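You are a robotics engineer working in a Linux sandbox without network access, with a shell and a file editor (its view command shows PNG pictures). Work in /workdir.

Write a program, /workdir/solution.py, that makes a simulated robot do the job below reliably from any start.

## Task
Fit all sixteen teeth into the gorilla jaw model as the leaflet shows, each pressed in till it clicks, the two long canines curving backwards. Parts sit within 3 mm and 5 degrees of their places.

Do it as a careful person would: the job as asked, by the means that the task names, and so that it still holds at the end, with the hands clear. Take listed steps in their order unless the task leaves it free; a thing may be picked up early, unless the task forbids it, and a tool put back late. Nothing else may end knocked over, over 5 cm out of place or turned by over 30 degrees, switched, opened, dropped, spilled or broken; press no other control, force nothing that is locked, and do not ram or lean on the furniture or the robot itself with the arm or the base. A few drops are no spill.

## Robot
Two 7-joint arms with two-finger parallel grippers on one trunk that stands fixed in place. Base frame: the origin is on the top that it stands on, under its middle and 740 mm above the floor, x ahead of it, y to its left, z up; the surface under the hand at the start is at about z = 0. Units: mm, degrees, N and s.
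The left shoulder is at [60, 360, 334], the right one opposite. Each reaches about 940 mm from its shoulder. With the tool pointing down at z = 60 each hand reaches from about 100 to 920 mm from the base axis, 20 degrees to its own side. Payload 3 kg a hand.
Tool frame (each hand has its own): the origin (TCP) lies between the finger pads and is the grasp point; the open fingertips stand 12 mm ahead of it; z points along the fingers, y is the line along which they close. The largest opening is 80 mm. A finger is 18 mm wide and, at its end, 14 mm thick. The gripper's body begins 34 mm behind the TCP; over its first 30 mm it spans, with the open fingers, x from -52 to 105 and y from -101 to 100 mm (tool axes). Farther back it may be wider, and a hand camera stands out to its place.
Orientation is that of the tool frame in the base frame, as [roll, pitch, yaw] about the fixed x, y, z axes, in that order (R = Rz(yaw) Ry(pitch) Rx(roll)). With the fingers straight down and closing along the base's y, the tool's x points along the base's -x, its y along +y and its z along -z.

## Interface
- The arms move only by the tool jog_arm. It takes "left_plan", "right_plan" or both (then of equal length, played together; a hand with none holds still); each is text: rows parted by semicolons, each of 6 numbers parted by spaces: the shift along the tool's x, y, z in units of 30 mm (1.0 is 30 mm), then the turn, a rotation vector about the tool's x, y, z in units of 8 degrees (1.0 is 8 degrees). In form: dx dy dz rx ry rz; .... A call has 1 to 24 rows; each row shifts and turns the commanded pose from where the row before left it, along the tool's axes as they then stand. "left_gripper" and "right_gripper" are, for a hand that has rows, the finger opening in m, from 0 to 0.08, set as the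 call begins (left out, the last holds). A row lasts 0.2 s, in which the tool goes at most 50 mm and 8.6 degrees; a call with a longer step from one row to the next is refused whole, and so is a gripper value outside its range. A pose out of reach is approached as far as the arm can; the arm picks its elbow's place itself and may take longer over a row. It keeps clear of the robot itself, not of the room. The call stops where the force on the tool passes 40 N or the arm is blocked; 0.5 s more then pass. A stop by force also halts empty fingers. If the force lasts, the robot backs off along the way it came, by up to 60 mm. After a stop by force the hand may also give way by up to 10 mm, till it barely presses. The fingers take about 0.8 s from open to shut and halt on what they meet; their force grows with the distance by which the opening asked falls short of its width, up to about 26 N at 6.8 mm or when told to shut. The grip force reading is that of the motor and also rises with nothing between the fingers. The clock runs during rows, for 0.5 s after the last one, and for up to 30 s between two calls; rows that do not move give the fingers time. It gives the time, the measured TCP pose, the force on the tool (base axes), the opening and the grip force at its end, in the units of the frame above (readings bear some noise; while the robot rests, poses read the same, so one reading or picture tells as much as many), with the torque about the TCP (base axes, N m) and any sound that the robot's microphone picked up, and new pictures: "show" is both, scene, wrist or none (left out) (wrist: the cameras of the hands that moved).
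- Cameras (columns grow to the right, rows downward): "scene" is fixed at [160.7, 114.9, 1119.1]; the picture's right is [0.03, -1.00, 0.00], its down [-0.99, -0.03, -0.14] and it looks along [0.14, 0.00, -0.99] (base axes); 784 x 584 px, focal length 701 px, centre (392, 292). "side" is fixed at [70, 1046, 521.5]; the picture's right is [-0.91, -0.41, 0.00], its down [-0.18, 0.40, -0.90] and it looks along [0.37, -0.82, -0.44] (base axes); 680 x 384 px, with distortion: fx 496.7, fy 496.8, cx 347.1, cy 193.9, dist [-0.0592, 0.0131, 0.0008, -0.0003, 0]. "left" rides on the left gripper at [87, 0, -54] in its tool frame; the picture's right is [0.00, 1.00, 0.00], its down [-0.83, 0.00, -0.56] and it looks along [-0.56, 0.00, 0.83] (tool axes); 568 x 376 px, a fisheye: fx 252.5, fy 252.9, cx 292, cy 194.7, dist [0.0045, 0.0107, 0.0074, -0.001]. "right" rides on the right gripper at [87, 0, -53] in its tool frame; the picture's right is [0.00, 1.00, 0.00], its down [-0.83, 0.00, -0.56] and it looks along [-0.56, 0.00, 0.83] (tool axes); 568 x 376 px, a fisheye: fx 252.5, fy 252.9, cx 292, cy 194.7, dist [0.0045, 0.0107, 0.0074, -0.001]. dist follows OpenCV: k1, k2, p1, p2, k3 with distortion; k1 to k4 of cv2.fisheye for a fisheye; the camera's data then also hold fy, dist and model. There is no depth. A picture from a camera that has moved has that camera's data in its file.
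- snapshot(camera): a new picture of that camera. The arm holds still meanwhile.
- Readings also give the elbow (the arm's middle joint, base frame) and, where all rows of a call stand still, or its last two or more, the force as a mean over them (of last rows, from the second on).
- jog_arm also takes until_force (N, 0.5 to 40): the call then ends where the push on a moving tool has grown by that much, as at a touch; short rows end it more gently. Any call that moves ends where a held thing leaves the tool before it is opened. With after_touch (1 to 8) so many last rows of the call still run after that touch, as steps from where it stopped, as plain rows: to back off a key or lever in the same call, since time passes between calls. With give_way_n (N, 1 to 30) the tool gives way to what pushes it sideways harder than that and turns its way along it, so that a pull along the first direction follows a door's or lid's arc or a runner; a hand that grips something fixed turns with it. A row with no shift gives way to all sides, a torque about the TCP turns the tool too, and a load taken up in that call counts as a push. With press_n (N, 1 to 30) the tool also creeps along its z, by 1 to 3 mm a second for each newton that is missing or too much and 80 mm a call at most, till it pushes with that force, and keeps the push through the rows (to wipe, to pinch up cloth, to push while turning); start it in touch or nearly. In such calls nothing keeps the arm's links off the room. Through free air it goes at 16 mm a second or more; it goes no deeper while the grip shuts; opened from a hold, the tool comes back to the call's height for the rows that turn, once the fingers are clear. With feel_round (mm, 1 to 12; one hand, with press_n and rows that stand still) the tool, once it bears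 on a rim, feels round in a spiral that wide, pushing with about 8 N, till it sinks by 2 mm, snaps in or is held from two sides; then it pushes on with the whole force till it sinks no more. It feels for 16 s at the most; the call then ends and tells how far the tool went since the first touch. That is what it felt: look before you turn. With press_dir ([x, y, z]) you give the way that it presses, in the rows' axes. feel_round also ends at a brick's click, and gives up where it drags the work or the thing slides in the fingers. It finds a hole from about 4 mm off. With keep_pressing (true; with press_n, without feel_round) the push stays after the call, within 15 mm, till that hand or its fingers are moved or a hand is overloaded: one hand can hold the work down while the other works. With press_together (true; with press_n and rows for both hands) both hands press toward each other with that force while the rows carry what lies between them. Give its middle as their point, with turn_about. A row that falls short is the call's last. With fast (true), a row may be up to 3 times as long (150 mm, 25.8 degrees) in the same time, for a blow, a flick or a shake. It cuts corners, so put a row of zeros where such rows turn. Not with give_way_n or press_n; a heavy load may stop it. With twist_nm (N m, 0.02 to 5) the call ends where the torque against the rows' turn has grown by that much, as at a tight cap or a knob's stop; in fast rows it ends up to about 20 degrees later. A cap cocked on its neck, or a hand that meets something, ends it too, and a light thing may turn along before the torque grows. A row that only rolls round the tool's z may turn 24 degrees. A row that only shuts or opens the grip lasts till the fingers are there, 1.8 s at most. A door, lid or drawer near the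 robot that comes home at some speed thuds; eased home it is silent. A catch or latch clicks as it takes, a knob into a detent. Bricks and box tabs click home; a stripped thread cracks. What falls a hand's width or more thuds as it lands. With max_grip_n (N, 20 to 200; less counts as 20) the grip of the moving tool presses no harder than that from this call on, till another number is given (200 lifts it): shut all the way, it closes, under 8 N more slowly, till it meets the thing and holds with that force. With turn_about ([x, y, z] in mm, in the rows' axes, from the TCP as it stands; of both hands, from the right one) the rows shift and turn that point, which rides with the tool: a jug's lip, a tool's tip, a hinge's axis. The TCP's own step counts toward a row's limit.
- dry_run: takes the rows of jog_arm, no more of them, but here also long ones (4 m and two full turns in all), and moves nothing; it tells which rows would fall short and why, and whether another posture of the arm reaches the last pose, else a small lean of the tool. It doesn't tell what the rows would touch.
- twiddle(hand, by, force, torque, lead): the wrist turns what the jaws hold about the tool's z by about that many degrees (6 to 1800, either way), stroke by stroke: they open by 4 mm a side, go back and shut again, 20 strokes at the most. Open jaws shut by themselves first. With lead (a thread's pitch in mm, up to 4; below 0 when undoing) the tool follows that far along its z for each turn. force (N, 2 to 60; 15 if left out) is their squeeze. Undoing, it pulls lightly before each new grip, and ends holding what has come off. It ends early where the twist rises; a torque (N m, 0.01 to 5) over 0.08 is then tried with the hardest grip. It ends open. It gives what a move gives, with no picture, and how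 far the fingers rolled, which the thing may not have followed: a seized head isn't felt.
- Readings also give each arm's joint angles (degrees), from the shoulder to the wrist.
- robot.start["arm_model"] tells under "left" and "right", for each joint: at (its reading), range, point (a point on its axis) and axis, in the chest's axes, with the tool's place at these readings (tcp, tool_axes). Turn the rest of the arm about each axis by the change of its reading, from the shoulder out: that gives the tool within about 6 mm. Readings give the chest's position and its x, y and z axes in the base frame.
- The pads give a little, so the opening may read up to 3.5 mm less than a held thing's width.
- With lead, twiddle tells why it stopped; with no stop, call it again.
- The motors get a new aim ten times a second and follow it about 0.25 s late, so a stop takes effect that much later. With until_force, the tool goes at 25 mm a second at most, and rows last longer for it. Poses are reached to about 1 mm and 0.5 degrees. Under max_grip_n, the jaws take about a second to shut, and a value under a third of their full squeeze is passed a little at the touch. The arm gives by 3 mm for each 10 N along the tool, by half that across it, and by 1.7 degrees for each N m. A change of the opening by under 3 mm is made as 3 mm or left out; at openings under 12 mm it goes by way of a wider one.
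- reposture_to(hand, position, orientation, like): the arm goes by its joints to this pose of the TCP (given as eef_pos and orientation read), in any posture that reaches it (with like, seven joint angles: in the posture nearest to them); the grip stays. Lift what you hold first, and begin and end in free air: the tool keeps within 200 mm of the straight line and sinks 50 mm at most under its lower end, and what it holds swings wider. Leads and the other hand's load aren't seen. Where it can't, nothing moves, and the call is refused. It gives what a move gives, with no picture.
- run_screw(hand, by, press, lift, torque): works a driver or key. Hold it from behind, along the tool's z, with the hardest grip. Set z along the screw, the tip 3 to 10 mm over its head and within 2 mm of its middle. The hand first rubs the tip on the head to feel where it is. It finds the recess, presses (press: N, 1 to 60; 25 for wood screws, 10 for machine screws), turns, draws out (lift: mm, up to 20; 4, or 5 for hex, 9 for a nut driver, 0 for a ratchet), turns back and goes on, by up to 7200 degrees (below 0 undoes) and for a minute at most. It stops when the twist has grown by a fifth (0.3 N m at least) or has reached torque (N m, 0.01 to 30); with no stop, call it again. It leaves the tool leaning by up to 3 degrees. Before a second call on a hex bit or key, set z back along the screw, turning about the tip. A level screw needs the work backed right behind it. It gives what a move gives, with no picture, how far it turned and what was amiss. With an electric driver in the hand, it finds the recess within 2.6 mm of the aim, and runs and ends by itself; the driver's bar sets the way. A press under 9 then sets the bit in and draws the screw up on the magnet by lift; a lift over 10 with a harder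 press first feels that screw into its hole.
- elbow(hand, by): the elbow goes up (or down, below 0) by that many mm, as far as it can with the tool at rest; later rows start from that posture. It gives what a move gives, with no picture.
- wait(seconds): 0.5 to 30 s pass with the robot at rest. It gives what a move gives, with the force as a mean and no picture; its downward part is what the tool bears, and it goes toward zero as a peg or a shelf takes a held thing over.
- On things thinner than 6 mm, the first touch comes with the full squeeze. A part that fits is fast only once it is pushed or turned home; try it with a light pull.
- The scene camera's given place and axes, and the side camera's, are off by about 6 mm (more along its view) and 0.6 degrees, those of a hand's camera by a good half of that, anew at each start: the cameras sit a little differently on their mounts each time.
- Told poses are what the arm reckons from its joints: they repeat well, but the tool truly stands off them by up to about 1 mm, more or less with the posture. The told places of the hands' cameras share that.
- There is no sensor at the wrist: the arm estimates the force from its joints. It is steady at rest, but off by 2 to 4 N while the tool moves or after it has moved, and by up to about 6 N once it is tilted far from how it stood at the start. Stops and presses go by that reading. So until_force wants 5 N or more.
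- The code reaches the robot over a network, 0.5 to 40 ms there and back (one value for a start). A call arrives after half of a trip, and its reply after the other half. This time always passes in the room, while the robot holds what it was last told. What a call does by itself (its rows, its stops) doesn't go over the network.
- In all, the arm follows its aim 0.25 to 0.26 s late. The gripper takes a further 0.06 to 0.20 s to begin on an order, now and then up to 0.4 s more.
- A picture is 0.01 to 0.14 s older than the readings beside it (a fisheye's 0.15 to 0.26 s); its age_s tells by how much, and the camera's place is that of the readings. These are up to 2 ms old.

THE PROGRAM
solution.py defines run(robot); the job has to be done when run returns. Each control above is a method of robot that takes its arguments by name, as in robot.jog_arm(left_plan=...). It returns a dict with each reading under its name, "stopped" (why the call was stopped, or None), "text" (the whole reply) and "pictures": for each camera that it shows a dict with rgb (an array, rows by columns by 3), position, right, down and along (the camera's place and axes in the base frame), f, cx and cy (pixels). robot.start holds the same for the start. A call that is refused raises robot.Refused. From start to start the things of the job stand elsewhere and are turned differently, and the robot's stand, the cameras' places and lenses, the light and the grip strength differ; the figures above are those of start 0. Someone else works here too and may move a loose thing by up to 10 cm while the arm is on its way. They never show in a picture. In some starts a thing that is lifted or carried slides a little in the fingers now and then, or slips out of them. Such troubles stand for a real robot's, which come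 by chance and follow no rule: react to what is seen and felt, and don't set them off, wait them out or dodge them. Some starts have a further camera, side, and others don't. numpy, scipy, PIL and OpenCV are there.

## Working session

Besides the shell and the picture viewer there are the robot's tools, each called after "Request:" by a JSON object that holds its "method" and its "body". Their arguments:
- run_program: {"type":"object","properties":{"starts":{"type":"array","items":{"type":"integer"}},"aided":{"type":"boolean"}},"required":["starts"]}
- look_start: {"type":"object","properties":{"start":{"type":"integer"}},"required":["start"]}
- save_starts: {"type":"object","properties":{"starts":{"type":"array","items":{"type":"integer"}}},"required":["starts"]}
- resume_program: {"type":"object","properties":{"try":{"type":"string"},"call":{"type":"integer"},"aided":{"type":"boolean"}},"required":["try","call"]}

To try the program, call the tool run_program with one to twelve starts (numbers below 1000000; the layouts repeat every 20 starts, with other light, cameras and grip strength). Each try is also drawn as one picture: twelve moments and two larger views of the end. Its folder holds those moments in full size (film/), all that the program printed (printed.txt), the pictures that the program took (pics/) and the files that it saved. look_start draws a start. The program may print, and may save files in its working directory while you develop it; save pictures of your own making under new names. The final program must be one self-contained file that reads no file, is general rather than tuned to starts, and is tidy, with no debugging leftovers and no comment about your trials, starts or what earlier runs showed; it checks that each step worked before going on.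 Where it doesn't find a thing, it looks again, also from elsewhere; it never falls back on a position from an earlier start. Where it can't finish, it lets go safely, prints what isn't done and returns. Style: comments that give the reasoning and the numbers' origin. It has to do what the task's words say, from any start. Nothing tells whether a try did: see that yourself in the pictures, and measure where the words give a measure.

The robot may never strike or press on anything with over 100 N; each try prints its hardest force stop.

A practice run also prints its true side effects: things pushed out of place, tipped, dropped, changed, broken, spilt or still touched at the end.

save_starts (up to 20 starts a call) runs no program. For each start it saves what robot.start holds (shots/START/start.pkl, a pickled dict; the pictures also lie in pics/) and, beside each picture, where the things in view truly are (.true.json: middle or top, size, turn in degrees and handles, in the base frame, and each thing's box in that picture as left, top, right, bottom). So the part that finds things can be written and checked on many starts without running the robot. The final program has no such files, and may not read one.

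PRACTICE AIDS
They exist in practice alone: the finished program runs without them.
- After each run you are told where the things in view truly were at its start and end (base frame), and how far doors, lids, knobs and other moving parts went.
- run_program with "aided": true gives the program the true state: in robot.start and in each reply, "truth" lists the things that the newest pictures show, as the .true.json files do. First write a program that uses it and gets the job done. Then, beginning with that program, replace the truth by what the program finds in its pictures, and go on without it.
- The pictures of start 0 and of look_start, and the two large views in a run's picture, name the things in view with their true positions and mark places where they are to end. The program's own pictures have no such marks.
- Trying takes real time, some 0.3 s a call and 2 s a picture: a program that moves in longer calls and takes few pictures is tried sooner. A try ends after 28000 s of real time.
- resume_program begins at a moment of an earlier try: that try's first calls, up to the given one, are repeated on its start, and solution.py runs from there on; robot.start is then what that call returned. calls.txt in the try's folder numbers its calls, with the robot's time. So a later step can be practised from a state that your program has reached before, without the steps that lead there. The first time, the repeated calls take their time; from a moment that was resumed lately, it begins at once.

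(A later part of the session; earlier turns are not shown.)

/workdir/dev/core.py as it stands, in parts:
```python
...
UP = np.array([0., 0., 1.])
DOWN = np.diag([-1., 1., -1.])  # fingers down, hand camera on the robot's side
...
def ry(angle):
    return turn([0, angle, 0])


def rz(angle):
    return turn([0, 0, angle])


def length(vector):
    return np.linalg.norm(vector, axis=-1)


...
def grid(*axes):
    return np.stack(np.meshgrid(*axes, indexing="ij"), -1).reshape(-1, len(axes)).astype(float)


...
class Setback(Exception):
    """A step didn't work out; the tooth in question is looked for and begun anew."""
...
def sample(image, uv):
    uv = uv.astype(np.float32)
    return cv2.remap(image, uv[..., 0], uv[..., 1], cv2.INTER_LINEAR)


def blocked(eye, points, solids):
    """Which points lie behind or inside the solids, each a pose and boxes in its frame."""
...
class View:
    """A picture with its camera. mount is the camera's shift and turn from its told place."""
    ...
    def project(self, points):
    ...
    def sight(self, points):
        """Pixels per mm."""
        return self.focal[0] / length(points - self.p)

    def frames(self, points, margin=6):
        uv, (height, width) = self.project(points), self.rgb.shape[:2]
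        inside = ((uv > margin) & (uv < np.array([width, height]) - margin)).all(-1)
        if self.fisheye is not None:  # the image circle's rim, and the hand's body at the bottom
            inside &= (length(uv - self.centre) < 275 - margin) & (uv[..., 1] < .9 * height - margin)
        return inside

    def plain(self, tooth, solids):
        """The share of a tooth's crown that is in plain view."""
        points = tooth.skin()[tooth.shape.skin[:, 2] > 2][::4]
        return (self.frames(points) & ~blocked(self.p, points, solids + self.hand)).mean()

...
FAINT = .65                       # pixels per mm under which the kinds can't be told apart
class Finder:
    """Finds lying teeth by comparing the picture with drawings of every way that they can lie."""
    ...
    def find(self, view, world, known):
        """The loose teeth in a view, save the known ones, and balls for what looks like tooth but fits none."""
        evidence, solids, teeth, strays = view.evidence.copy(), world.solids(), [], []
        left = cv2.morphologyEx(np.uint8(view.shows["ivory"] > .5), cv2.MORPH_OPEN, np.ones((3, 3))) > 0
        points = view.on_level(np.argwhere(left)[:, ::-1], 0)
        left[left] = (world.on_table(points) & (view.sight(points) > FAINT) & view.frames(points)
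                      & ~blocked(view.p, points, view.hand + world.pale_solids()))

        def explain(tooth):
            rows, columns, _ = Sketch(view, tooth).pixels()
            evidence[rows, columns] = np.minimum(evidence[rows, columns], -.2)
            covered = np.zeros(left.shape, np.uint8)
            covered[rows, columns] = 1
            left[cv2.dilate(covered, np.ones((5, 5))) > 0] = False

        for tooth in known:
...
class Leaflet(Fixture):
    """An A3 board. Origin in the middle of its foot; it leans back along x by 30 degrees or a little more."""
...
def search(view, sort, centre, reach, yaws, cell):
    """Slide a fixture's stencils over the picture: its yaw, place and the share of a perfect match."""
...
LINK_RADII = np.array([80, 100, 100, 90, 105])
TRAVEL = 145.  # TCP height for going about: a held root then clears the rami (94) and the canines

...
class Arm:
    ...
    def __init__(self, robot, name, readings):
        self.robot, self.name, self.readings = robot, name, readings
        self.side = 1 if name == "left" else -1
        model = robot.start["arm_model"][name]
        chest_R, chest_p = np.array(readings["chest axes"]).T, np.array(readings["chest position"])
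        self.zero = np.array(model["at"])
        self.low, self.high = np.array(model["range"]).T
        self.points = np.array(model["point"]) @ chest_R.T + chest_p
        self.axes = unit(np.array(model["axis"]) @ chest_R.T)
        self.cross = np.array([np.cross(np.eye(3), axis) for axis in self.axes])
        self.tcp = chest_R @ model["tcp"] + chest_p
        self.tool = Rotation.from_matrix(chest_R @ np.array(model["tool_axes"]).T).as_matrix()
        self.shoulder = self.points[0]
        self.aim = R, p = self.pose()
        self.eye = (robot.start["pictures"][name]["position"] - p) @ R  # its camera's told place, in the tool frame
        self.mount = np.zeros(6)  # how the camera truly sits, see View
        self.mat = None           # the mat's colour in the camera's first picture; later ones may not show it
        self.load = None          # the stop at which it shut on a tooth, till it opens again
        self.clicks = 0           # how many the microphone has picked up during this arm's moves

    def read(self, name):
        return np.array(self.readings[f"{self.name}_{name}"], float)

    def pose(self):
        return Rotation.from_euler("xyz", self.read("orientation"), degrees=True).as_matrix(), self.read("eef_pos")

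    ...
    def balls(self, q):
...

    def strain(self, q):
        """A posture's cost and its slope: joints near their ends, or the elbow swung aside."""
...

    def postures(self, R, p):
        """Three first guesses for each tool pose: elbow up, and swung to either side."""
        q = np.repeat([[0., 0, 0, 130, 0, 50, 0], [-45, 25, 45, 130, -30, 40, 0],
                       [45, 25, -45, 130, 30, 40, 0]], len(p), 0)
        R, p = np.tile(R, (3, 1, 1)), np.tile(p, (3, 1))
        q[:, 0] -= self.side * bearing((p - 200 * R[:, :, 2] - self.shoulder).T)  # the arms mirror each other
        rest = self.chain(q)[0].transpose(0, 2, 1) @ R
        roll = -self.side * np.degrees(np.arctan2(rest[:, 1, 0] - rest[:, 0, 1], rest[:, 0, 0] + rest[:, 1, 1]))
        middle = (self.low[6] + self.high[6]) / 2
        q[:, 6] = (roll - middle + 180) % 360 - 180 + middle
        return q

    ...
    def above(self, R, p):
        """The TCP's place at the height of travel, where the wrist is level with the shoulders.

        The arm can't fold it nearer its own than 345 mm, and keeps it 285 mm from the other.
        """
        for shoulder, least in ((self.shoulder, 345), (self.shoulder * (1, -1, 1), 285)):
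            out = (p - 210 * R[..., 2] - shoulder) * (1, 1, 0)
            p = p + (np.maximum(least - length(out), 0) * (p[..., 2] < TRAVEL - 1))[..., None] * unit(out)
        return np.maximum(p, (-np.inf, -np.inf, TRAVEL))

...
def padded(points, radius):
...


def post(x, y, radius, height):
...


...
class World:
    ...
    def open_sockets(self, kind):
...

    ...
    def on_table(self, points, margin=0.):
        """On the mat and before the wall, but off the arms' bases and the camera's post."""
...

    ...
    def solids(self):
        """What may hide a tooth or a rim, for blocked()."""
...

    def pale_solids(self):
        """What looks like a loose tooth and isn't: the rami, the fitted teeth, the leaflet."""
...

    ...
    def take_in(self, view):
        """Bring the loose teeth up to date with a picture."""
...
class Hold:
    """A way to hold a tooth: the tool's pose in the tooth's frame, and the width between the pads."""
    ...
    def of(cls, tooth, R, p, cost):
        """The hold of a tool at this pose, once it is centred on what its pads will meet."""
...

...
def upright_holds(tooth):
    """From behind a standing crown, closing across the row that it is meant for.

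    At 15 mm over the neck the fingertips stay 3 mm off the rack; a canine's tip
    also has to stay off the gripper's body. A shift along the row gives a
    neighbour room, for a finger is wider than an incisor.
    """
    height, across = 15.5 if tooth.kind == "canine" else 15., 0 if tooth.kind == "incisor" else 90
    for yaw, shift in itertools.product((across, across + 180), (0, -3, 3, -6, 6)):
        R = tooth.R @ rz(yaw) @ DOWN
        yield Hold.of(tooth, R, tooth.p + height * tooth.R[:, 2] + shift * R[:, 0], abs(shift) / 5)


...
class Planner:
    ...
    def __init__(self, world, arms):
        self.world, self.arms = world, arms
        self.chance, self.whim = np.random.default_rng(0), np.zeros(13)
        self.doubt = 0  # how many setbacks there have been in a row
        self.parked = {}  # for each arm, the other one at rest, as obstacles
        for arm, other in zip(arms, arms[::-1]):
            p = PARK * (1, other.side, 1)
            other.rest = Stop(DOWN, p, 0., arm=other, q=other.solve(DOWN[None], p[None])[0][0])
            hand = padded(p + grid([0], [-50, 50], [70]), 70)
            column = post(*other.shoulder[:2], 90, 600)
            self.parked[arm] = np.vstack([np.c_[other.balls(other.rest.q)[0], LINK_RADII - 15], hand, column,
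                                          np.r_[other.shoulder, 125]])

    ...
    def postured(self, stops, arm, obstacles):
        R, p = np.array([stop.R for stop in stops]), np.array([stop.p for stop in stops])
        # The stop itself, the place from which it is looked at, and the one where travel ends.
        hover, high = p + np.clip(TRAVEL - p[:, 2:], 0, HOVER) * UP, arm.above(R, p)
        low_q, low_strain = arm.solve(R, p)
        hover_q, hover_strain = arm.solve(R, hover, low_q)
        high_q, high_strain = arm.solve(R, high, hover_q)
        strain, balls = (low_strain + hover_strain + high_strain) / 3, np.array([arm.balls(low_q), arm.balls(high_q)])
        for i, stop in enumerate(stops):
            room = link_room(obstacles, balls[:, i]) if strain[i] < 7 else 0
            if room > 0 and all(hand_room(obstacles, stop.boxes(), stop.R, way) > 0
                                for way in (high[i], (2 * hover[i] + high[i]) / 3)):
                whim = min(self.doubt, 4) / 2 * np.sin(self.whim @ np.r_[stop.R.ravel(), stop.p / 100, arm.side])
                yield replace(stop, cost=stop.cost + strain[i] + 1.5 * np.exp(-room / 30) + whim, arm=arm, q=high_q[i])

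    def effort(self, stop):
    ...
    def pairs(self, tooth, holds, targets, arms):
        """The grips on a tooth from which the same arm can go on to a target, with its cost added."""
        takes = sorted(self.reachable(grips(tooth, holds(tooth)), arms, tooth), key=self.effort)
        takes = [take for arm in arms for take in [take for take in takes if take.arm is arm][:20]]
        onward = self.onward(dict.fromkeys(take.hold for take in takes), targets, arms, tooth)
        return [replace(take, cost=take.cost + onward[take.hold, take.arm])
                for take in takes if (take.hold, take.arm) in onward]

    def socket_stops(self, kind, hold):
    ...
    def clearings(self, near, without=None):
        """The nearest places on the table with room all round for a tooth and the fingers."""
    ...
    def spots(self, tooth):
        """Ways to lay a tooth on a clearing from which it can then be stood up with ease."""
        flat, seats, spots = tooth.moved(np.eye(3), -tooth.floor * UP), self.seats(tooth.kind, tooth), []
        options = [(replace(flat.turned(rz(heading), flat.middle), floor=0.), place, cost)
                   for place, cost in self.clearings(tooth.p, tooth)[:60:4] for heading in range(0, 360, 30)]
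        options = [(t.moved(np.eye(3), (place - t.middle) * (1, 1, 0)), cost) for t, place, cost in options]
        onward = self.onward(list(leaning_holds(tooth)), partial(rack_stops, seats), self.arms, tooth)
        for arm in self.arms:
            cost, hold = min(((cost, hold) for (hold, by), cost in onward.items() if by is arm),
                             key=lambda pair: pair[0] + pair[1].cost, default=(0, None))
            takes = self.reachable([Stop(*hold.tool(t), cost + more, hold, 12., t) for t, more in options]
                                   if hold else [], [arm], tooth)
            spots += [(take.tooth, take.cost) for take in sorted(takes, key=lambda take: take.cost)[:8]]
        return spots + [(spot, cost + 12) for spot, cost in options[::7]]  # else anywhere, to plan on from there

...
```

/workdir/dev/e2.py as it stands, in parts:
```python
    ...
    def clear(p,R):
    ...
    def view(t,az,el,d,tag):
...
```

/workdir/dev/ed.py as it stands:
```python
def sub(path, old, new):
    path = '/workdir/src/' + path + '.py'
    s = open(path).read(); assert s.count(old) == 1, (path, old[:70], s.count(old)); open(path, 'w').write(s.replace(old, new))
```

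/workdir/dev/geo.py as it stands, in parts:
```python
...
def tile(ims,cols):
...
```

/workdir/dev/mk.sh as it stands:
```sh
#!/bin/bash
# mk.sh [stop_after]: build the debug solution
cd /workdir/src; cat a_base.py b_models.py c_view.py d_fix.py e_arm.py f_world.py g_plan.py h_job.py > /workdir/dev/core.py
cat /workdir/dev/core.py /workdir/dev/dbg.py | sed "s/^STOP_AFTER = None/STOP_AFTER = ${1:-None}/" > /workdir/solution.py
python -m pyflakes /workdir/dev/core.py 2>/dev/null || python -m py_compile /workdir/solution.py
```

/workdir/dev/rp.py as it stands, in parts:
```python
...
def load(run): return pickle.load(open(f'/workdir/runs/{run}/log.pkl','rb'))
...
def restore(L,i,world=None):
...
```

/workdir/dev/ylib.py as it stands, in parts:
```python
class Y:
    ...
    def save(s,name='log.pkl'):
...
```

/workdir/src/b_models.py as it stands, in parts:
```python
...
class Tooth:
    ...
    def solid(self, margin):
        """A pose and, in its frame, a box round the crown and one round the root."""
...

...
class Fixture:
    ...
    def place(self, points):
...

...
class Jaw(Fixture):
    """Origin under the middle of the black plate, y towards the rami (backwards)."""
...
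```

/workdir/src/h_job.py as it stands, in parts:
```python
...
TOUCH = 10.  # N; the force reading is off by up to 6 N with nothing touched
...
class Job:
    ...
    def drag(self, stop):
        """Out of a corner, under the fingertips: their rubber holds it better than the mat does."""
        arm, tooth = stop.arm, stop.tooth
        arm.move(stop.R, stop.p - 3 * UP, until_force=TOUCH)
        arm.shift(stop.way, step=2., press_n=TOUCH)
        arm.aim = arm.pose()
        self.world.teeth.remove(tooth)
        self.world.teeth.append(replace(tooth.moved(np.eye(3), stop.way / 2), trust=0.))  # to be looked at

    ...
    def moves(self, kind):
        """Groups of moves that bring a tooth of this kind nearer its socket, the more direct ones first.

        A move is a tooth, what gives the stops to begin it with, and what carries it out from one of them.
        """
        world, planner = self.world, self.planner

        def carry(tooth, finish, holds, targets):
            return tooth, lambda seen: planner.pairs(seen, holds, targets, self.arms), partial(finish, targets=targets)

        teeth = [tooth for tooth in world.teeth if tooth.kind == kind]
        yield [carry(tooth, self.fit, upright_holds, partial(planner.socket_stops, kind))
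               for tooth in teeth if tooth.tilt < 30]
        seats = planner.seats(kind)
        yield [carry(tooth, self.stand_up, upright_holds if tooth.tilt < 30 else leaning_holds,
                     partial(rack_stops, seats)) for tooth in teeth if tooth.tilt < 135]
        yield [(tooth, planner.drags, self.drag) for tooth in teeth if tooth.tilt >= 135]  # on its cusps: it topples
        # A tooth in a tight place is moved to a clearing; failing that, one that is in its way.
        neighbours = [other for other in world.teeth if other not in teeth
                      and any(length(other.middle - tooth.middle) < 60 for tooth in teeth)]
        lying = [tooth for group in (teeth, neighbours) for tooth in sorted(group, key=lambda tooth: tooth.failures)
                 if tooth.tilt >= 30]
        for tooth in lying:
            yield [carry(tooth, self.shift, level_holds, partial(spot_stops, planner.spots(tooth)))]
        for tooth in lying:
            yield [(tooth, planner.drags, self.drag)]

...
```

```bash
cd /workdir && cat > /tmp/t.py <<'E'
exec(open('/workdir/dev/rp.py').read().split("if __name__")[0])
L=load('015_start1')
job,arm,v=restore(L,31); w=job.world; P=job.planner
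print('jaw',w.jaw.p,w.jaw.yaw,[(r.p,r.yaw) for r in w.racks],w.leaflet.p)
t=min(w.teeth,key=lambda t:length(t.middle-(297,-262,14)))
t0=time.time(); seats=P.seats('molar'); print('seats',[(r.place([h.x,h.y,0])[:2],f,round(c,1)) for r,h,f,c in seats],time.time()-t0)
for s in sorted(P.pairs(t,leaning_holds,partial(rack_stops,seats),job.arms),key=lambda s:s.cost)[:4]:
    a=s.arm; wr=s.p-210*s.R[:,2]; hi=a.above(s.R,s.p)
    print(a.name,s.p,round(s.cost,1),'wrist',wr,length(wr-a.shoulder*(1,-1,1)),'high',hi,s.q, a.balls(s.q)[0])
job,arm,v=restore(L,44); w=job.world; P=job.planner
print([(t.kind,t.middle) for t in w.teeth if t.kind=='molar'], w.strays)
seats=P.seats('molar'); print('seats',[(r.place([h.x,h.y,0])[:2],f,round(c,1)) for r,h,f,c in seats])
print([(s.x,s.y) for s in w.open_sockets('molar')])
E
python /tmp/t.py; awk '/^== /{n++} n==8' runs/015_start1/log.txt | cut -c1-200;  awk '/^== /{n++} n==24' runs/015_start0/log.txt | cut -c1-200; awk '/^== /{n++} n==47' runs/015_start1/log.txt | cut -c1-200;
```

```text
jaw [294.7 -55.6   0.2] 257.0514335787509 [(array([398.4, 195.6,  -0.2]), np.float64(87.26803078341149)), (array([ 400.5, -307.6,   -0.5]), np.float64(99.64937247453449))] [604.    0.3   0. ]
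seats [(array([368.9, 121.9]), 0, np.float64(2.2)), (array([368.9, 121.9]), 180, np.float64(2.2)), (array([373.6, 221.8]), 0, np.float64(3.2)), (array([373.6, 221.8]), 180, np.float64(3.2)), (array([376. , 271.7]), 0, np.float64(3.4)), (array([376. , 271.7]), 180, np.float64(3.4)), (array([ 387.5, -385.9]), 0, np.float64(5.4)), (array([ 387.5, -385.9]), 180, np.float64(5.4)), (array([ 430.3, -327.9]), 0, np.float64(1.6)), (array([ 430.3, -327.9]), 180, np.float64(1.6)), (array([ 362.3, -238. ]), 0, np.float64(2.1)), (array([ 362.3, -238. ]), 180, np.float64(2.1))] 1.259218454360962
left [ 295.3 -265.1   16.6] 6.0 wrist [ 248.1 -358.8  198.5] 231.59621225426898 high [ 392.4 -264.4  145. ] [ 70.5  55.6  -4.2  59.7 -18.8  85.5 -44.2] [[ 315.6 -280.5  355.8]
 [ 278.7 -192.3  378. ]
 [ 241.9 -104.   400.3]
 [ 205.   -15.8  422.5]
 [ 168.2   72.4  444.7]]
left [ 295.3 -265.1   16.4] 6.1 wrist [ 255.4 -344.3  206.8] 233.47665523218666 high [ 384.1 -257.9  145. ] [ 69.7  49.4  -3.6  70.1 -16.5  77.6 -43.7] [[ 316.4 -257.2  359.5]
 [ 279.  -171.3  388.8]
 [ 241.7  -85.4  418.1]
 [ 204.3    0.5  447.5]
 [ 167.    86.5  476.8]]
left [ 295.3 -265.1   16.1] 6.3 wrist [ 263.  -329.2  213.5] 237.87569868113192 high [ 374.2 -253.   145. ] [ 68.9  44.7  -2.9  78.3 -14.   70.7 -43.9] [[ 314.6 -235.7  361.2]
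 [ 277.3 -151.8  396.1]
 [ 239.9  -68.   431. ]
 [ 202.6   15.8  465.8]
 [ 165.3   99.7  500.7]]
left [ 295.3 -265.1   16.6] 7.5 wrist [ 248.1 -358.8  198.5] 231.59621225426898 high [ 392.4 -264.4  145. ] [ 70.5  55.6  -4.2  59.7 -18.8  85.5 -44.2] [[ 315.6 -280.5  355.8]
 [ 278.7 -192.3  378. ]
 [ 241.9 -104.   400.3]
 [ 205.   -15.8  422.5]
 [ 168.2   72.4  444.7]]
[('molar', array([ 296.6, -262.4,   13.5])), ('molar', array([560. , 330. ,  14.4])), ('molar', array([359.9, -21.9,  64.5]))] []
seats []
[(-50, 52), (-50, 21.5), (-50, -9.1)]
== stand_up molar mid=[ 296.6 -262.4   13.5] tilt=65 head=-117 floor=0.0 trust=1.37 fail=1 t=296 cpu=21
!! SETBACK advance the left arm didn't get to its aim
PRINT Beginning anew: the left arm didn't get to its aim.
== drag premolar mid=[474.8 387.   10.7] tilt=79 head=-86 floor=0.0 trust=1.52 fail=1 t=859 cpu=82
   [519] jog_arm right p=[325.4  98.9 144.2] F=[0.4 1.4 0. ] gap=29.8 heard=None stop=None
   [520] reposture_to right p=[ 534.9 -273.8  248.8] F=[0.1 1.5 0.8] gap=29.8 heard=None stop=None
   [521] reposture_to right p=[ 379.8 -619.1  330.1] F=[ 1.8 -0.4 -0.7] gap=29.8 heard=None stop=None
   [522] reposture_to left p=[472.1 386.1 145. ] F=[-1.3  0.7 -0.2] gap=31.0 heard=None stop=None
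   [523] jog_arm left p=[471.9 386.5  81.2] F=[0.  0.9 0.9] gap=80.0 heard=None stop=None
   [524] pic 61 left
   [525] jog_arm left p=[472.6 388.3  81.1] F=[0.1 0.2 0.3] gap=0.0 heard=None stop=None
   [526] jog_arm left p=[473.1 387.3  33.4] F=[-1.3  0.2  3. ] gap=0.0 heard=None stop=stopped in row 2 (left hand): the force on the tool changed by as much as was asked; the commanded pose now lies 
   [527] jog_arm left p=[503.9 413.9  38. ] F=[ 2.4 -4.8  8.9] gap=0.0 heard=None stop=None
!! SETBACK look_at the left arm didn't get to its aim
   [534] pic 62 right
   [537] pic 63 right
   [541] pic 64 right
== stand_up premolar mid=[413.7 336.2  10.5] tilt=78 head=165 floor=0.0 trust=0.73 fail=1 t=1398 cpu=303
   [708] pic 86 right
  took premolar mid=[414.1 335.8  10.6] tilt=78 head=165 floor=0.0 trust=1.48 fail=1 right p=[411.2 336.6  16.7] lean=35 slack=5.5 w=23.2 cost=5.8 drop=0.0 gap 21.8  | err=[ 0.9 -2.5 -0.5] true p tilt
!! SETBACK advance the right arm didn't get to its aim
PRINT Beginning anew: the right arm didn't get to its aim.
```

```bash
cd /workdir && sed -n 100,135p runs/015_start1/calls.txt | cut -c1-230; grep -n "left the tool\|thud" runs/015_start1/log.txt runs/01[2-5]_start*/log.txt | cut -c1-200 | sort -u | head -20; ls runs/015_start1 runs/015_start1/film | head -40
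```

```text
100 138.5 s jog_arm
101 139.7 s jog_arm
102 140.8 s jog_arm
103 141.5 s jog_arm
104 143.2 s jog_arm
105 144.5 s jog_arm
106 147.1 s reposture_to
107 148.9 s reposture_to
108 151.6 s reposture_to
109 153.7 s reposture_to
110 155.0 s jog_arm
111 155.0 s snapshot
112 158.0 s jog_arm
113 160.2 s reposture_to
114 162.1 s reposture_to
115 164.9 s reposture_to
116 167.7 s reposture_to
117 170.2 s jog_arm
118 170.2 s snapshot
119 172.2 s jog_arm
120 174.6 s jog_arm
121 176.3 s jog_arm
122 177.9 s jog_arm
123 181.5 s reposture_to
124 185.0 s reposture_to
125 186.7 s jog_arm
126 186.7 s snapshot
127 187.6 s jog_arm
128 189.5 s jog_arm
129 191.2 s jog_arm
130 192.7 s jog_arm
131 195.4 s reposture_to
132 197.9 s reposture_to
133 199.9 s reposture_to
134 201.6 s reposture_to
135 203.1 s jog_arm
runs/015_start1/log.txt:245:   [479] jog_arm left p=[560.5 329.9 145.5] F=[0.  1.2 0.1] gap=0.0 heard=thud stop=stopped in row 5 (left hand): the held thing left the tool; the commanded pose is now th
runs/015_start1/log.txt:293:   [633] jog_arm left p=[557.9 331.  135.8] F=[-0.1 -0.4  1.1] gap=0.0 heard=None stop=stopped in row 5 (left hand): the held thing left the tool; the commanded pose is now
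runs/015_start1/log.txt:626:   [1276] jog_arm right p=[499.7  31.8 109.5] F=[ 3.  -1.8 -0.4] gap=0.0 heard=None stop=stopped in row 4 (right hand): the held thing left the tool; the commanded pose is 
runs/015_start1:
calls.txt
film
film.png
log.pkl
log.txt
pics
printed.txt
solution.py

runs/015_start1/film:
00_0s.png
01_68s.png
02_123s.png
03_245s.png
04_377s.png
05_644s.png
06_802s.png
07_1115s.png
08_1377s.png
09_1880s.png
10_2195s.png
11_2529s.png
```

```bash
cd /workdir && cat > /tmp/e3.py <<'E'
import sys; sys.path.insert(0,'/workdir/dev')
from ed import sub
sub('c_view','''        left[left] = (world.on_table(points) & (view.sight(points) > FAINT) & view.frames(points)
                      & ~blocked(view.p, points, view.hand + world.pale_solids()))
''','''        pale = world.pale_solids()
        before = [tooth.solid(2) for tooth in world.teeth if view.plain(tooth, pale) > .5]  # ivory on ivory
        left[left] = (world.on_table(points) & (view.sight(points) > FAINT) & view.frames(points)
                      & ~blocked(view.p, points, view.hand)
                      & (~blocked(view.p, points, pale) | blocked(view.p, points, before)))
''')
sub('e_arm','''        self.clicks = 0           # how many the microphone has picked up during this arm's moves
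''','''        self.clicks = 0           # how many the microphone has picked up during this arm's moves
        self.balked = []          # places of the wrist to which the robot wouldn't go
''')
sub('e_arm','''            self.aim = R, p
            raise Setback(f"the {self.name} arm didn't get to its aim")
''','''            if not reply["stopped"]:
                self.balked.append(aim_p - WRIST * aim_R[:, 2])
            self.aim = R, p
            raise Setback(f"the {self.name} arm didn't get to its aim")
''')
sub('e_arm','''TRAVEL = 145.  # TCP height''','''WRIST = 210.   # from the TCP back to the wrist's middle
TRAVEL = 145.  # TCP height''')
sub('e_arm','(p - 200 * R[:, :, 2] - self.shoulder)','(p - WRIST * R[:, :, 2] - self.shoulder)')
sub('e_arm','(p - 210 * R[..., 2] - shoulder)','(p - WRIST * R[..., 2] - shoulder)')
sub('g_plan','''                                          np.r_[other.shoulder, 125]])''','''                                          np.r_[other.shoulder, 165]])  # the robot keeps a wrist 240 mm from it''')
sub('g_plan','''                yield replace(stop, cost=stop.cost + strain[i] + 1.5 * np.exp(-room / 30) + whim, arm=arm, q=high_q[i])
''','''                shy = sum(4 * np.exp(-length(balls[:, i, 0] - place).min() / 60) for place in arm.balked)
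                yield replace(stop, cost=stop.cost + strain[i] + 1.5 * np.exp(-room / 30) + whim + shy,
                              arm=arm, q=high_q[i])
''')
sub('g_plan','''    neighbour room, for a finger is wider than an incisor.
    """
    height, across = 15.5 if tooth.kind == "canine" else 15., 0 if tooth.kind == "incisor" else 90
    for yaw, shift in itertools.product((across, across + 180), (0, -3, 3, -6, 6)):
        R = tooth.R @ rz(yaw) @ DOWN
        yield Hold.of(tooth, R, tooth.p + height * tooth.R[:, 2] + shift * R[:, 0], abs(shift) / 5)
''','''    neighbour room, for a finger is wider than an incisor. A lean along the row
    is for sockets so near the robot that an upright hand can't get there.
    """
    height, across = 15.5 if tooth.kind == "canine" else 15., 0 if tooth.kind == "incisor" else 90
    for yaw, shift, lean in itertools.product((across, across + 180), (0, -3, 3, -6, 6), (0, -20, 20)):
        row = tooth.R @ rz(yaw)
        R = row @ ry(lean) @ DOWN
        touch = tooth.p + row @ (shift, 0, height - 9 + abs(lean) / 8)  # 9 mm ahead of the TCP; a corner dips
        yield Hold.of(tooth, R, touch - 9 * R[:, 2], (abs(shift) + abs(lean)) / 5)
''')
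sub('g_plan','''        takes = [take for arm in arms for take in [take for take in takes if take.arm is arm][:20]]
        onward = self.onward(dict.fromkeys(take.hold for take in takes), targets, arms, tooth)
        return [replace(take, cost=take.cost + onward[take.hold, take.arm])
                for take in takes if (take.hold, take.arm) in onward]
''','''        for first in (0, 20, 40):
            batch = [take for arm in arms for take in [take for take in takes if take.arm is arm][first:first + 20]]
            onward = self.onward(dict.fromkeys(take.hold for take in batch), targets, arms, tooth)
            if found := [take for take in batch if (take.hold, take.arm) in onward]:
                break
        return [replace(take, cost=take.cost + onward[take.hold, take.arm]) for take in found]
''')
sub('g_plan','''                   for place, cost in self.clearings(tooth.p, tooth)[:60:4] for heading in range(0, 360, 30)]
''','''                   for place, cost in self.clearings(tooth.p, tooth)[:60:4] for heading in range(0, 360, 30)
                   if 30 < heading < 330 or length((place - tooth.middle)[:2]) > 45]  # not just as it lies
''')
sub('h_job','''        arm.shift(stop.way, step=2., press_n=TOUCH)
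        arm.aim = arm.pose()
''','''        arm.shift(stop.way, step=2., press_n=TOUCH)
        arm.shift(30 * UP)
        arm.aim = arm.pose()  # pressing has moved it
''')
sub('h_job','''        teeth = [tooth for tooth in world.teeth if tooth.kind == kind]
        yield [carry(tooth, self.fit''','''        def clear(tooth):
            return carry(tooth, self.shift, level_holds, partial(spot_stops, planner.spots(tooth)))

        yield [clear(tooth) for tooth in world.teeth if tooth.floor == Jaw.TOP]  # fallen across the sockets
        teeth = [tooth for tooth in world.teeth if tooth.kind == kind]
        yield [carry(tooth, self.fit''')
sub('h_job','''        # A tooth in a tight place is moved to a clearing; failing that, one that is in its way.
        neighbours = [other for other in world.teeth if other not in teeth
                      and any(length(other.middle - tooth.middle) < 60 for tooth in teeth)]
        lying = [tooth for group in (teeth, neighbours) for tooth in sorted(group, key=lambda tooth: tooth.failures)
                 if tooth.tilt >= 30]
        for tooth in lying:
            yield [carry(tooth, self.shift, level_holds, partial(spot_stops, planner.spots(tooth)))]
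''','''        # A tooth in a tight place is moved to a clearing; failing that, one that may be in its way.
        others = [other for other in world.teeth if other not in teeth
                  and (other.floor or any(length(other.middle - tooth.middle) < 60 for tooth in teeth))]
        lying = [tooth for group in (teeth, others) for tooth in sorted(group, key=lambda tooth: tooth.failures)
                 if tooth.tilt >= 30 and (seats or tooth.floor)]
        for tooth in lying:
            yield [clear(tooth)]
''')
E
python /tmp/e3.py && dev/mk.sh && cat > /tmp/t.py <<'E'
exec(open('/workdir/dev/rp.py').read().split("if __name__")[0])
L=load('015_start1')
for i in (36,37,45):
    job,arm,v=restore(L,i); w=job.world; P=job.planner
    for t in w.teeth:
        if t.floor: t.trust=0
    w.take_in(v); print(i,[(t.kind,t.middle,t.floor,round(t.trust,2)) for t in w.teeth if t.floor])
job,arm,v=restore(L,82); w=job.world; P=job.planner
print([(t.kind,t.middle,t.trust) for t in w.teeth if t.kind=='molar'], w.strays)
print([(x['name'],x['centre'],x['size']) for x in L['pics'][81]['truth'] if 'tooth' not in x['name']])
E
python /tmp/t.py; python dev/rp.py 015_start1 75,76,77,78,79,80 3 0.85
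```

```text
36 [('molar', array([361.3, -21.5,  64.4]), np.float64(49.5), 1.36)]
37 [('molar', array([358.9, -21.1,  64.4]), np.float64(49.5), 1.08)]
45 [('molar', array([359.9, -21.9,  64.5]), np.float64(49.5), 0)]
[('molar', array([360.4, -18.9,  64.3]), 1.0414845111988718), ('molar', array([ 231. , -268.1,   13.6]), 0.9440934247939994), ('molar', array([687.6, 335.8,  14.5]), 0.9349797841982144)] []
[('gorilla jaw model', [294.0, -56.0, 47.0], [190.0, 260.0, 94.0])]
```

View /workdir/v/o.png

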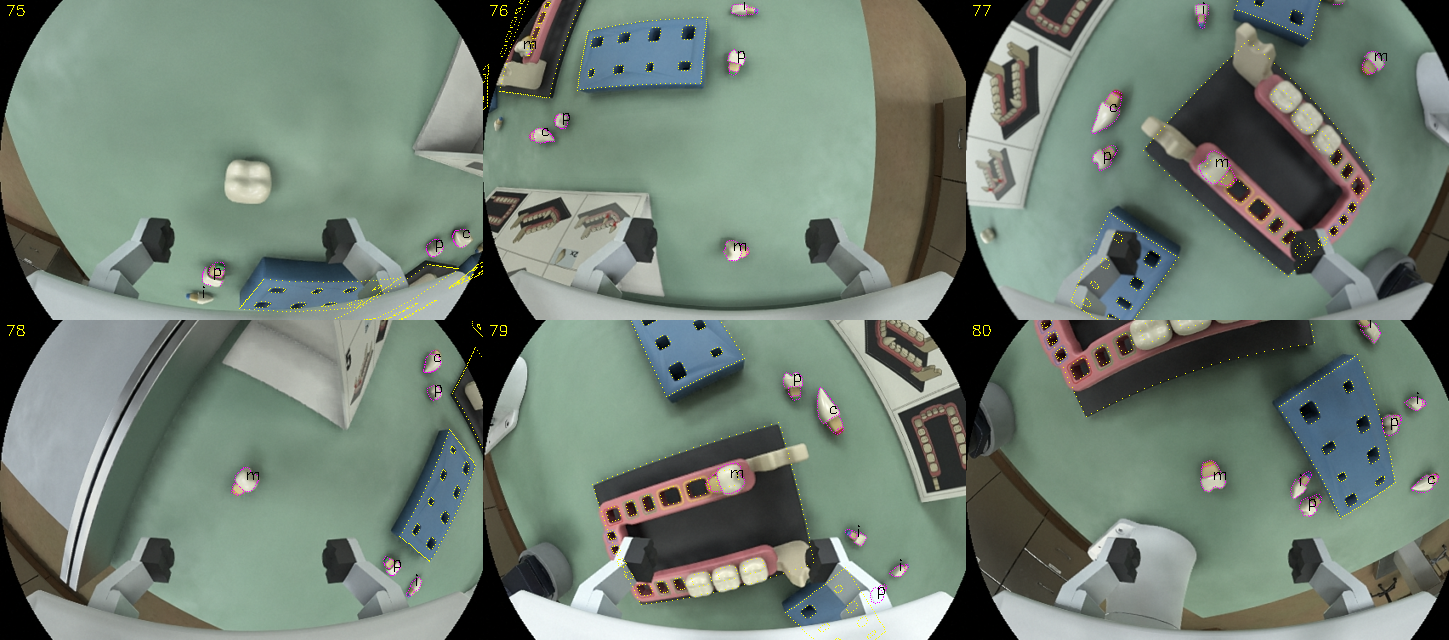

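```bash
cd /workdir && ls shots | head -30 | tr '\n' ' '; cat > /tmp/t.py <<'E'
exec(open('/workdir/dev/rp.py').read().split("if __name__")[0])
import json,glob
ims=[]
for s in range(20):
    st=pickle.load(open(f'shots/{s}/start.pkl','rb')); v=View(st['pictures']['scene'])
    tr=json.load(open(glob.glob(f'shots/{s}/pics/*scene.true.json')[0])); tr=tr if isinstance(tr,list) else tr.get('things',tr)
    lf=[x for x in tr if 'leaflet' in x['name']][0]; jw=[x for x in tr if 'jaw' in x['name']][0]
    xs=np.arange(500,1100,5.); out=[]
    for y in (-400,-330,330,400):
        m=sample(v.shows['mat'],v.project(grid(xs,[y],[0]))[None])[0]>.5; fr=v.frames(grid(xs,[y],[0]))
        out.append(int(xs[m&fr].max()) if (m&fr).any() else 0)
    print(s,'leaflet',lf.get('centre',lf.get('top')),lf['size'],'jaw',jw['centre'][:2],jw.get('turn'),'mat end',out,'frame end',xs[fr].max())
E
python /tmp/t.py
```

```text
0 1 10 11 12 13 14 15 16 17 18 19 2 3 4 5 6 7 8 9 Traceback (most recent call last):
  File "/tmp/t.py", line 7, in <module>
    lf=[x for x in tr if 'leaflet' in x['name']][0]; jw=[x for x in tr if 'jaw' in x['name']][0]
       ~~~~~~~~~~~~~~~~~~~~~~~~~~~~~~~~~~~~~~~~~^^^
IndexError: list index out of range
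```

```bash
cd /workdir && cat > /tmp/t.py <<'E'
exec(open('/workdir/dev/rp.py').read().split("if __name__")[0])
import json,glob
ims=[]
for s in range(20):
    st=pickle.load(open(f'shots/{s}/start.pkl','rb')); v=View(st['pictures']['scene'])
    tr=json.load(open(glob.glob(f'shots/{s}/pics/*scene.true.json')[0])); tr=tr if isinstance(tr,list) else tr.get('things',tr)
    if s==0: print({x['name'] for x in tr})
    jw=[x for x in tr if 'jaw' in x['name']][0]
    yaw,p,sc=search(v, Leaflet, (580, 0), (160, 450), range(-20, 21, 2), 5)
    xs=np.arange(500,1100,5.); out=[]
    for y in (-400,-330,330,400):
        m=sample(v.shows['mat'],v.project(grid(xs,[y],[0]))[None])[0]>.5; fr=v.frames(grid(xs,[y],[0]))
        out.append(int(xs[m&fr].max()) if (m&fr).any() else 0)
    print(s,'leaflet',p[:2],yaw,'jaw',jw['centre'][:2],jw.get('turn'),'mat end',out,'frame end',xs[fr].max(),'side' in st['pictures'])
    if s in (0,1,2,3): 
        im=v.rgb.copy()
        for x in (700,750,800,850):
            for u in v.project(grid([x],np.arange(-600,600,10),[0])): cv2.circle(im,(int(u[0]),int(u[1])),0,(255,0,0),-1)
        ims.append(im[:250])
geo.save('v/o.png',geo.tile(ims,2))
E
python /tmp/t.py
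```

```text
{'molar tooth', 'canine tooth', 'gorilla jaw model', 'premolar tooth', 'incisor tooth'}
0 leaflet [600 210] 0 jaw [263.0, 138.0] None mat end [830, 680, 600, 600] frame end 805.0 True
1 leaflet [505 210] 20 jaw [294.0, -56.0] None mat end [865, 865, 710, 690] frame end 690.0 True
2 leaflet [590  70] -6 jaw [423.0, -10.0] None mat end [865, 865, 575, 550] frame end 905.0 True
3 leaflet [595 100] -4 jaw [379.0, 145.0] None mat end [530, 0, 845, 845] frame end 945.0 True
4 leaflet [610 155] -2 jaw [359.0, 65.0] None mat end [875, 790, 620, 695] frame end 745.0 True
5 leaflet [595 180] 0 jaw [432.0, 121.0] None mat end [0, 865, 600, 585] frame end 715.0 True
6 leaflet [585 130] -2 jaw [423.0, 90.0] None mat end [870, 810, 590, 850] frame end 1060.0 True
7 leaflet [505 -60] -2 jaw [310.0, 11.0] None mat end [765, 700, 805, 810] frame end 975.0 True
8 leaflet [540 170] -6 jaw [373.0, 140.0] None mat end [0, 655, 560, 660] frame end 785.0 True
9 leaflet [595 105] 2 jaw [426.0, 28.0] None mat end [800, 865, 630, 675] frame end 1055.0 True
10 leaflet [600  -5] 4 jaw [306.0, 91.0] None mat end [0, 855, 500, 0] frame end 675.0 True
11 leaflet [605 175] 4 jaw [443.0, 62.0] None mat end [560, 0, 595, 570] frame end 800.0 True
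12 leaflet [530  80] -4 jaw [263.0, 69.0] None mat end [610, 645, 800, 625] frame end 855.0 True
13 leaflet [560 -25] 0 jaw [386.0, -10.0] None mat end [715, 750, 550, 530] frame end 725.0 True
14 leaflet [550 -35] 0 jaw [376.0, -60.0] None mat end [800, 820, 820, 820] frame end 1015.0 True
15 leaflet [605  65] 0 jaw [335.0, 87.0] None mat end [645, 665, 830, 830] frame end 830.0 True
16 leaflet [590  -5] 0 jaw [354.0, -12.0] None mat end [0, 710, 0, 0] frame end 610.0 True
17 leaflet [615 -15] -4 jaw [407.0, -4.0] None mat end [835, 910, 830, 815] frame end 875.0 True
18 leaflet [545 155] 0 jaw [373.0, 40.0] None mat end [0, 500, 550, 640] frame end 900.0 True
19 leaflet [ 590 -140] 2 jaw [297.0, -22.0] None mat end [625, 600, 700, 645] frame end 805.0 True
```

View /workdir/v/o.png

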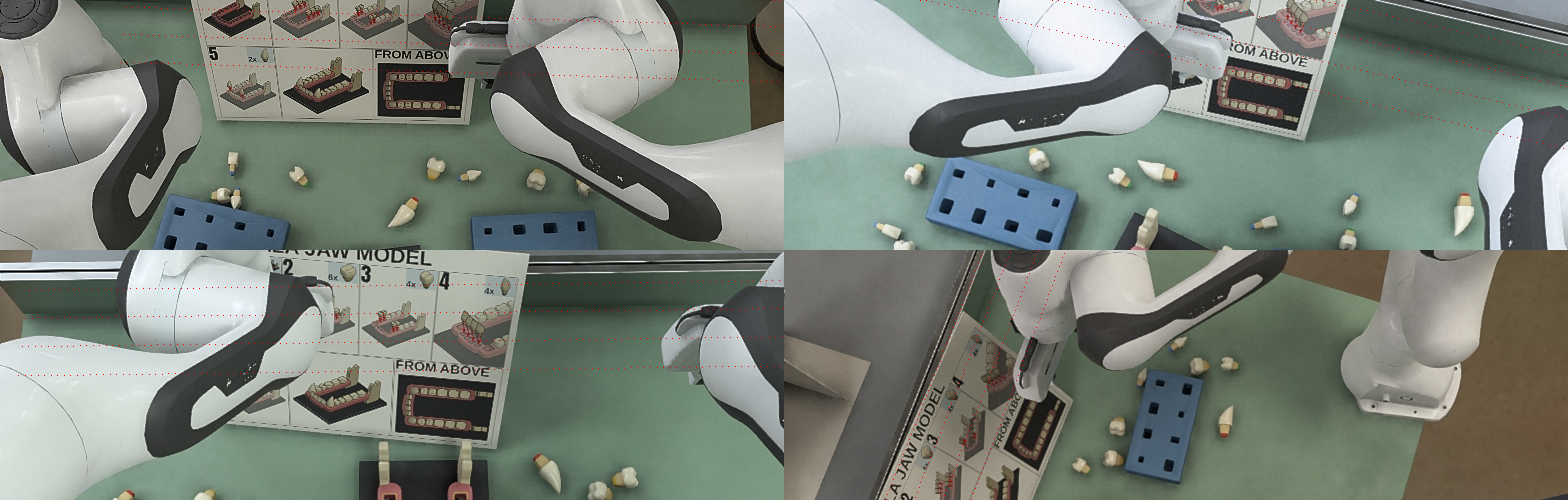

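```bash
cd /workdir && cat > /tmp/e4.py <<'E'
import sys; sys.path.insert(0,'/workdir/dev')
from ed import sub
sub('d_fix','''    """An A3 board. Origin in the middle of its foot; it leans back along x by 30 degrees or a little more."""
    HALF = np.array([0, 215])
    FACE = grid(np.linspace(0, 300, 21), np.linspace(-215, 215, 30)) @ [[.5, 0, .866], [0, 1, 0]]
''','''    """An A3 board on a stand. Origin in the middle of its foot; it leans back along x by 30 degrees or a little more."""
    HALF, DEPTH = np.array([0, 215]), 215.
    SKIN = np.vstack([grid(np.linspace(0, 300, 21), np.linspace(-215, 215, 30)) @ [[.5, 0, .866], [0, 1, 0]],
                      [(x, y, z) for x, y, z in grid(np.arange(20, DEPTH, 15), [-215, 215], np.arange(0, 260, 15))
                       if z < 1.73 * x]])
''')
sub('f_world','''# The scene camera's foot and its rod, which leans back; the arms' bases; the low wall along the table's far edge.
FURNITURE = np.vstack([post(10, 0, 65, 110), padded(np.linspace((10, 0, 100), (-90, 0, 900), 33), 25),
                       post(25, 360, 115, 60), post(25, -360, 115, 60),
                       padded(grid([735, 785, 835, 885], np.arange(-800, 801, 25), [20, 60, 100]), 30)])
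''','''# The scene camera's foot and its rod, which leans back, and the arms' bases.
FURNITURE = np.vstack([post(10, 0, 65, 110), padded(np.linspace((10, 0, 100), (-90, 0, 900), 33), 25),
                       post(25, 360, 115, 60), post(25, -360, 115, 60)])
WALL = padded(grid([30, 80, 130], np.arange(-800, 801, 25), [20, 60, 100]), 30)  # along the far edge, from its face
''')
sub('f_world','''        self.furniture, self.finder = FURNITURE, Finder()
''','''        self.edge = leaflet.p[0] + Leaflet.DEPTH  # the wall is no nearer than the back of the leaflet's stand
        self.furniture, self.finder = np.vstack([FURNITURE, WALL + (self.edge, 0, 0, 0)]), Finder()
''')
sub('f_world','(x < 760)','(x < self.edge + 30 - 2 * margin)')
sub('f_world','Leaflet.FACE','Leaflet.SKIN')
sub('h_job','''grid([260, 420, 570], np.arange(-600, 601, 200), [0])''','''grid(np.linspace(260, world.edge - 150, 3), np.arange(-600, 601, 200), [0])''')
E
python /tmp/e4.py && dev/mk.sh && cat > /tmp/t.py <<'E'
exec(open('/workdir/dev/rp.py').read().split("if __name__")[0])
L=load('015_start1')
for i in (39,40,45,46):
    job,arm,v=restore(L,i); w=job.world; P=job.planner
    for t in w.teeth:
        if t.floor: t.trust=0; print('plain',v.plain(t,w.pale_solids()),v.plain(t,w.solids()), v.project(t.middle))
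    w.take_in(v); print(i,[(t.kind,t.middle,t.floor,round(t.trust,2)) for t in w.teeth if t.floor])
job,arm,v=restore(L,82); w=job.world; P=job.planner
t0=time.time()
for g in job.moves('molar'):
    for tooth,plan,move in g: 
        st=plan(tooth); print(getattr(move,'func',move).__name__,tooth.middle,len(st),min([s.cost for s in st],default=0),round(time.time()-t0))
E
python /tmp/t.py
```

```text
plain 0.14 0.5 [295.1 217.5]
39 [('molar', array([358.8, -20.8,  64.4]), np.float64(49.5), 0)]
plain 1.0 1.0 [290.9 189.1]
40 [('molar', array([360. , -19.8,  64.3]), np.float64(49.5), 1.08)]
plain 0.22 0.5 [291.8 218.6]
45 [('molar', array([359.9, -21.9,  64.5]), np.float64(49.5), 0)]
plain 1.0 1.0 [292.8 198.1]
46 [('molar', array([359.7, -21.4,  64.5]), np.float64(49.5), 0.97)]
shift [360.4 -18.9  64.3] 40 14.369346424337065 5
stand_up [360.4 -18.9  64.3] 0 0 7
stand_up [ 231.  -268.1   13.6] 0 0 7
stand_up [687.6 335.8  14.5] 0 0 7
shift [360.4 -18.9  64.3] 40 14.369346424337065 11
drag [360.4 -18.9  64.3] 0 0 11
```

```bash
cd /workdir && cat > /tmp/e5.py <<'E'
import sys; sys.path.insert(0,'/workdir/dev')
from ed import sub
sub('h_job','''            tooth.trust = 0.
            world.take_in(view)
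''','''            if view.plain(tooth, world.solids() + world.pale_solids()) > .6:  # else the last picture has to do
                tooth.trust = 0.
            world.take_in(view)
''')
E
python /tmp/e5.py && dev/mk.sh
```

```text
(no output)
```

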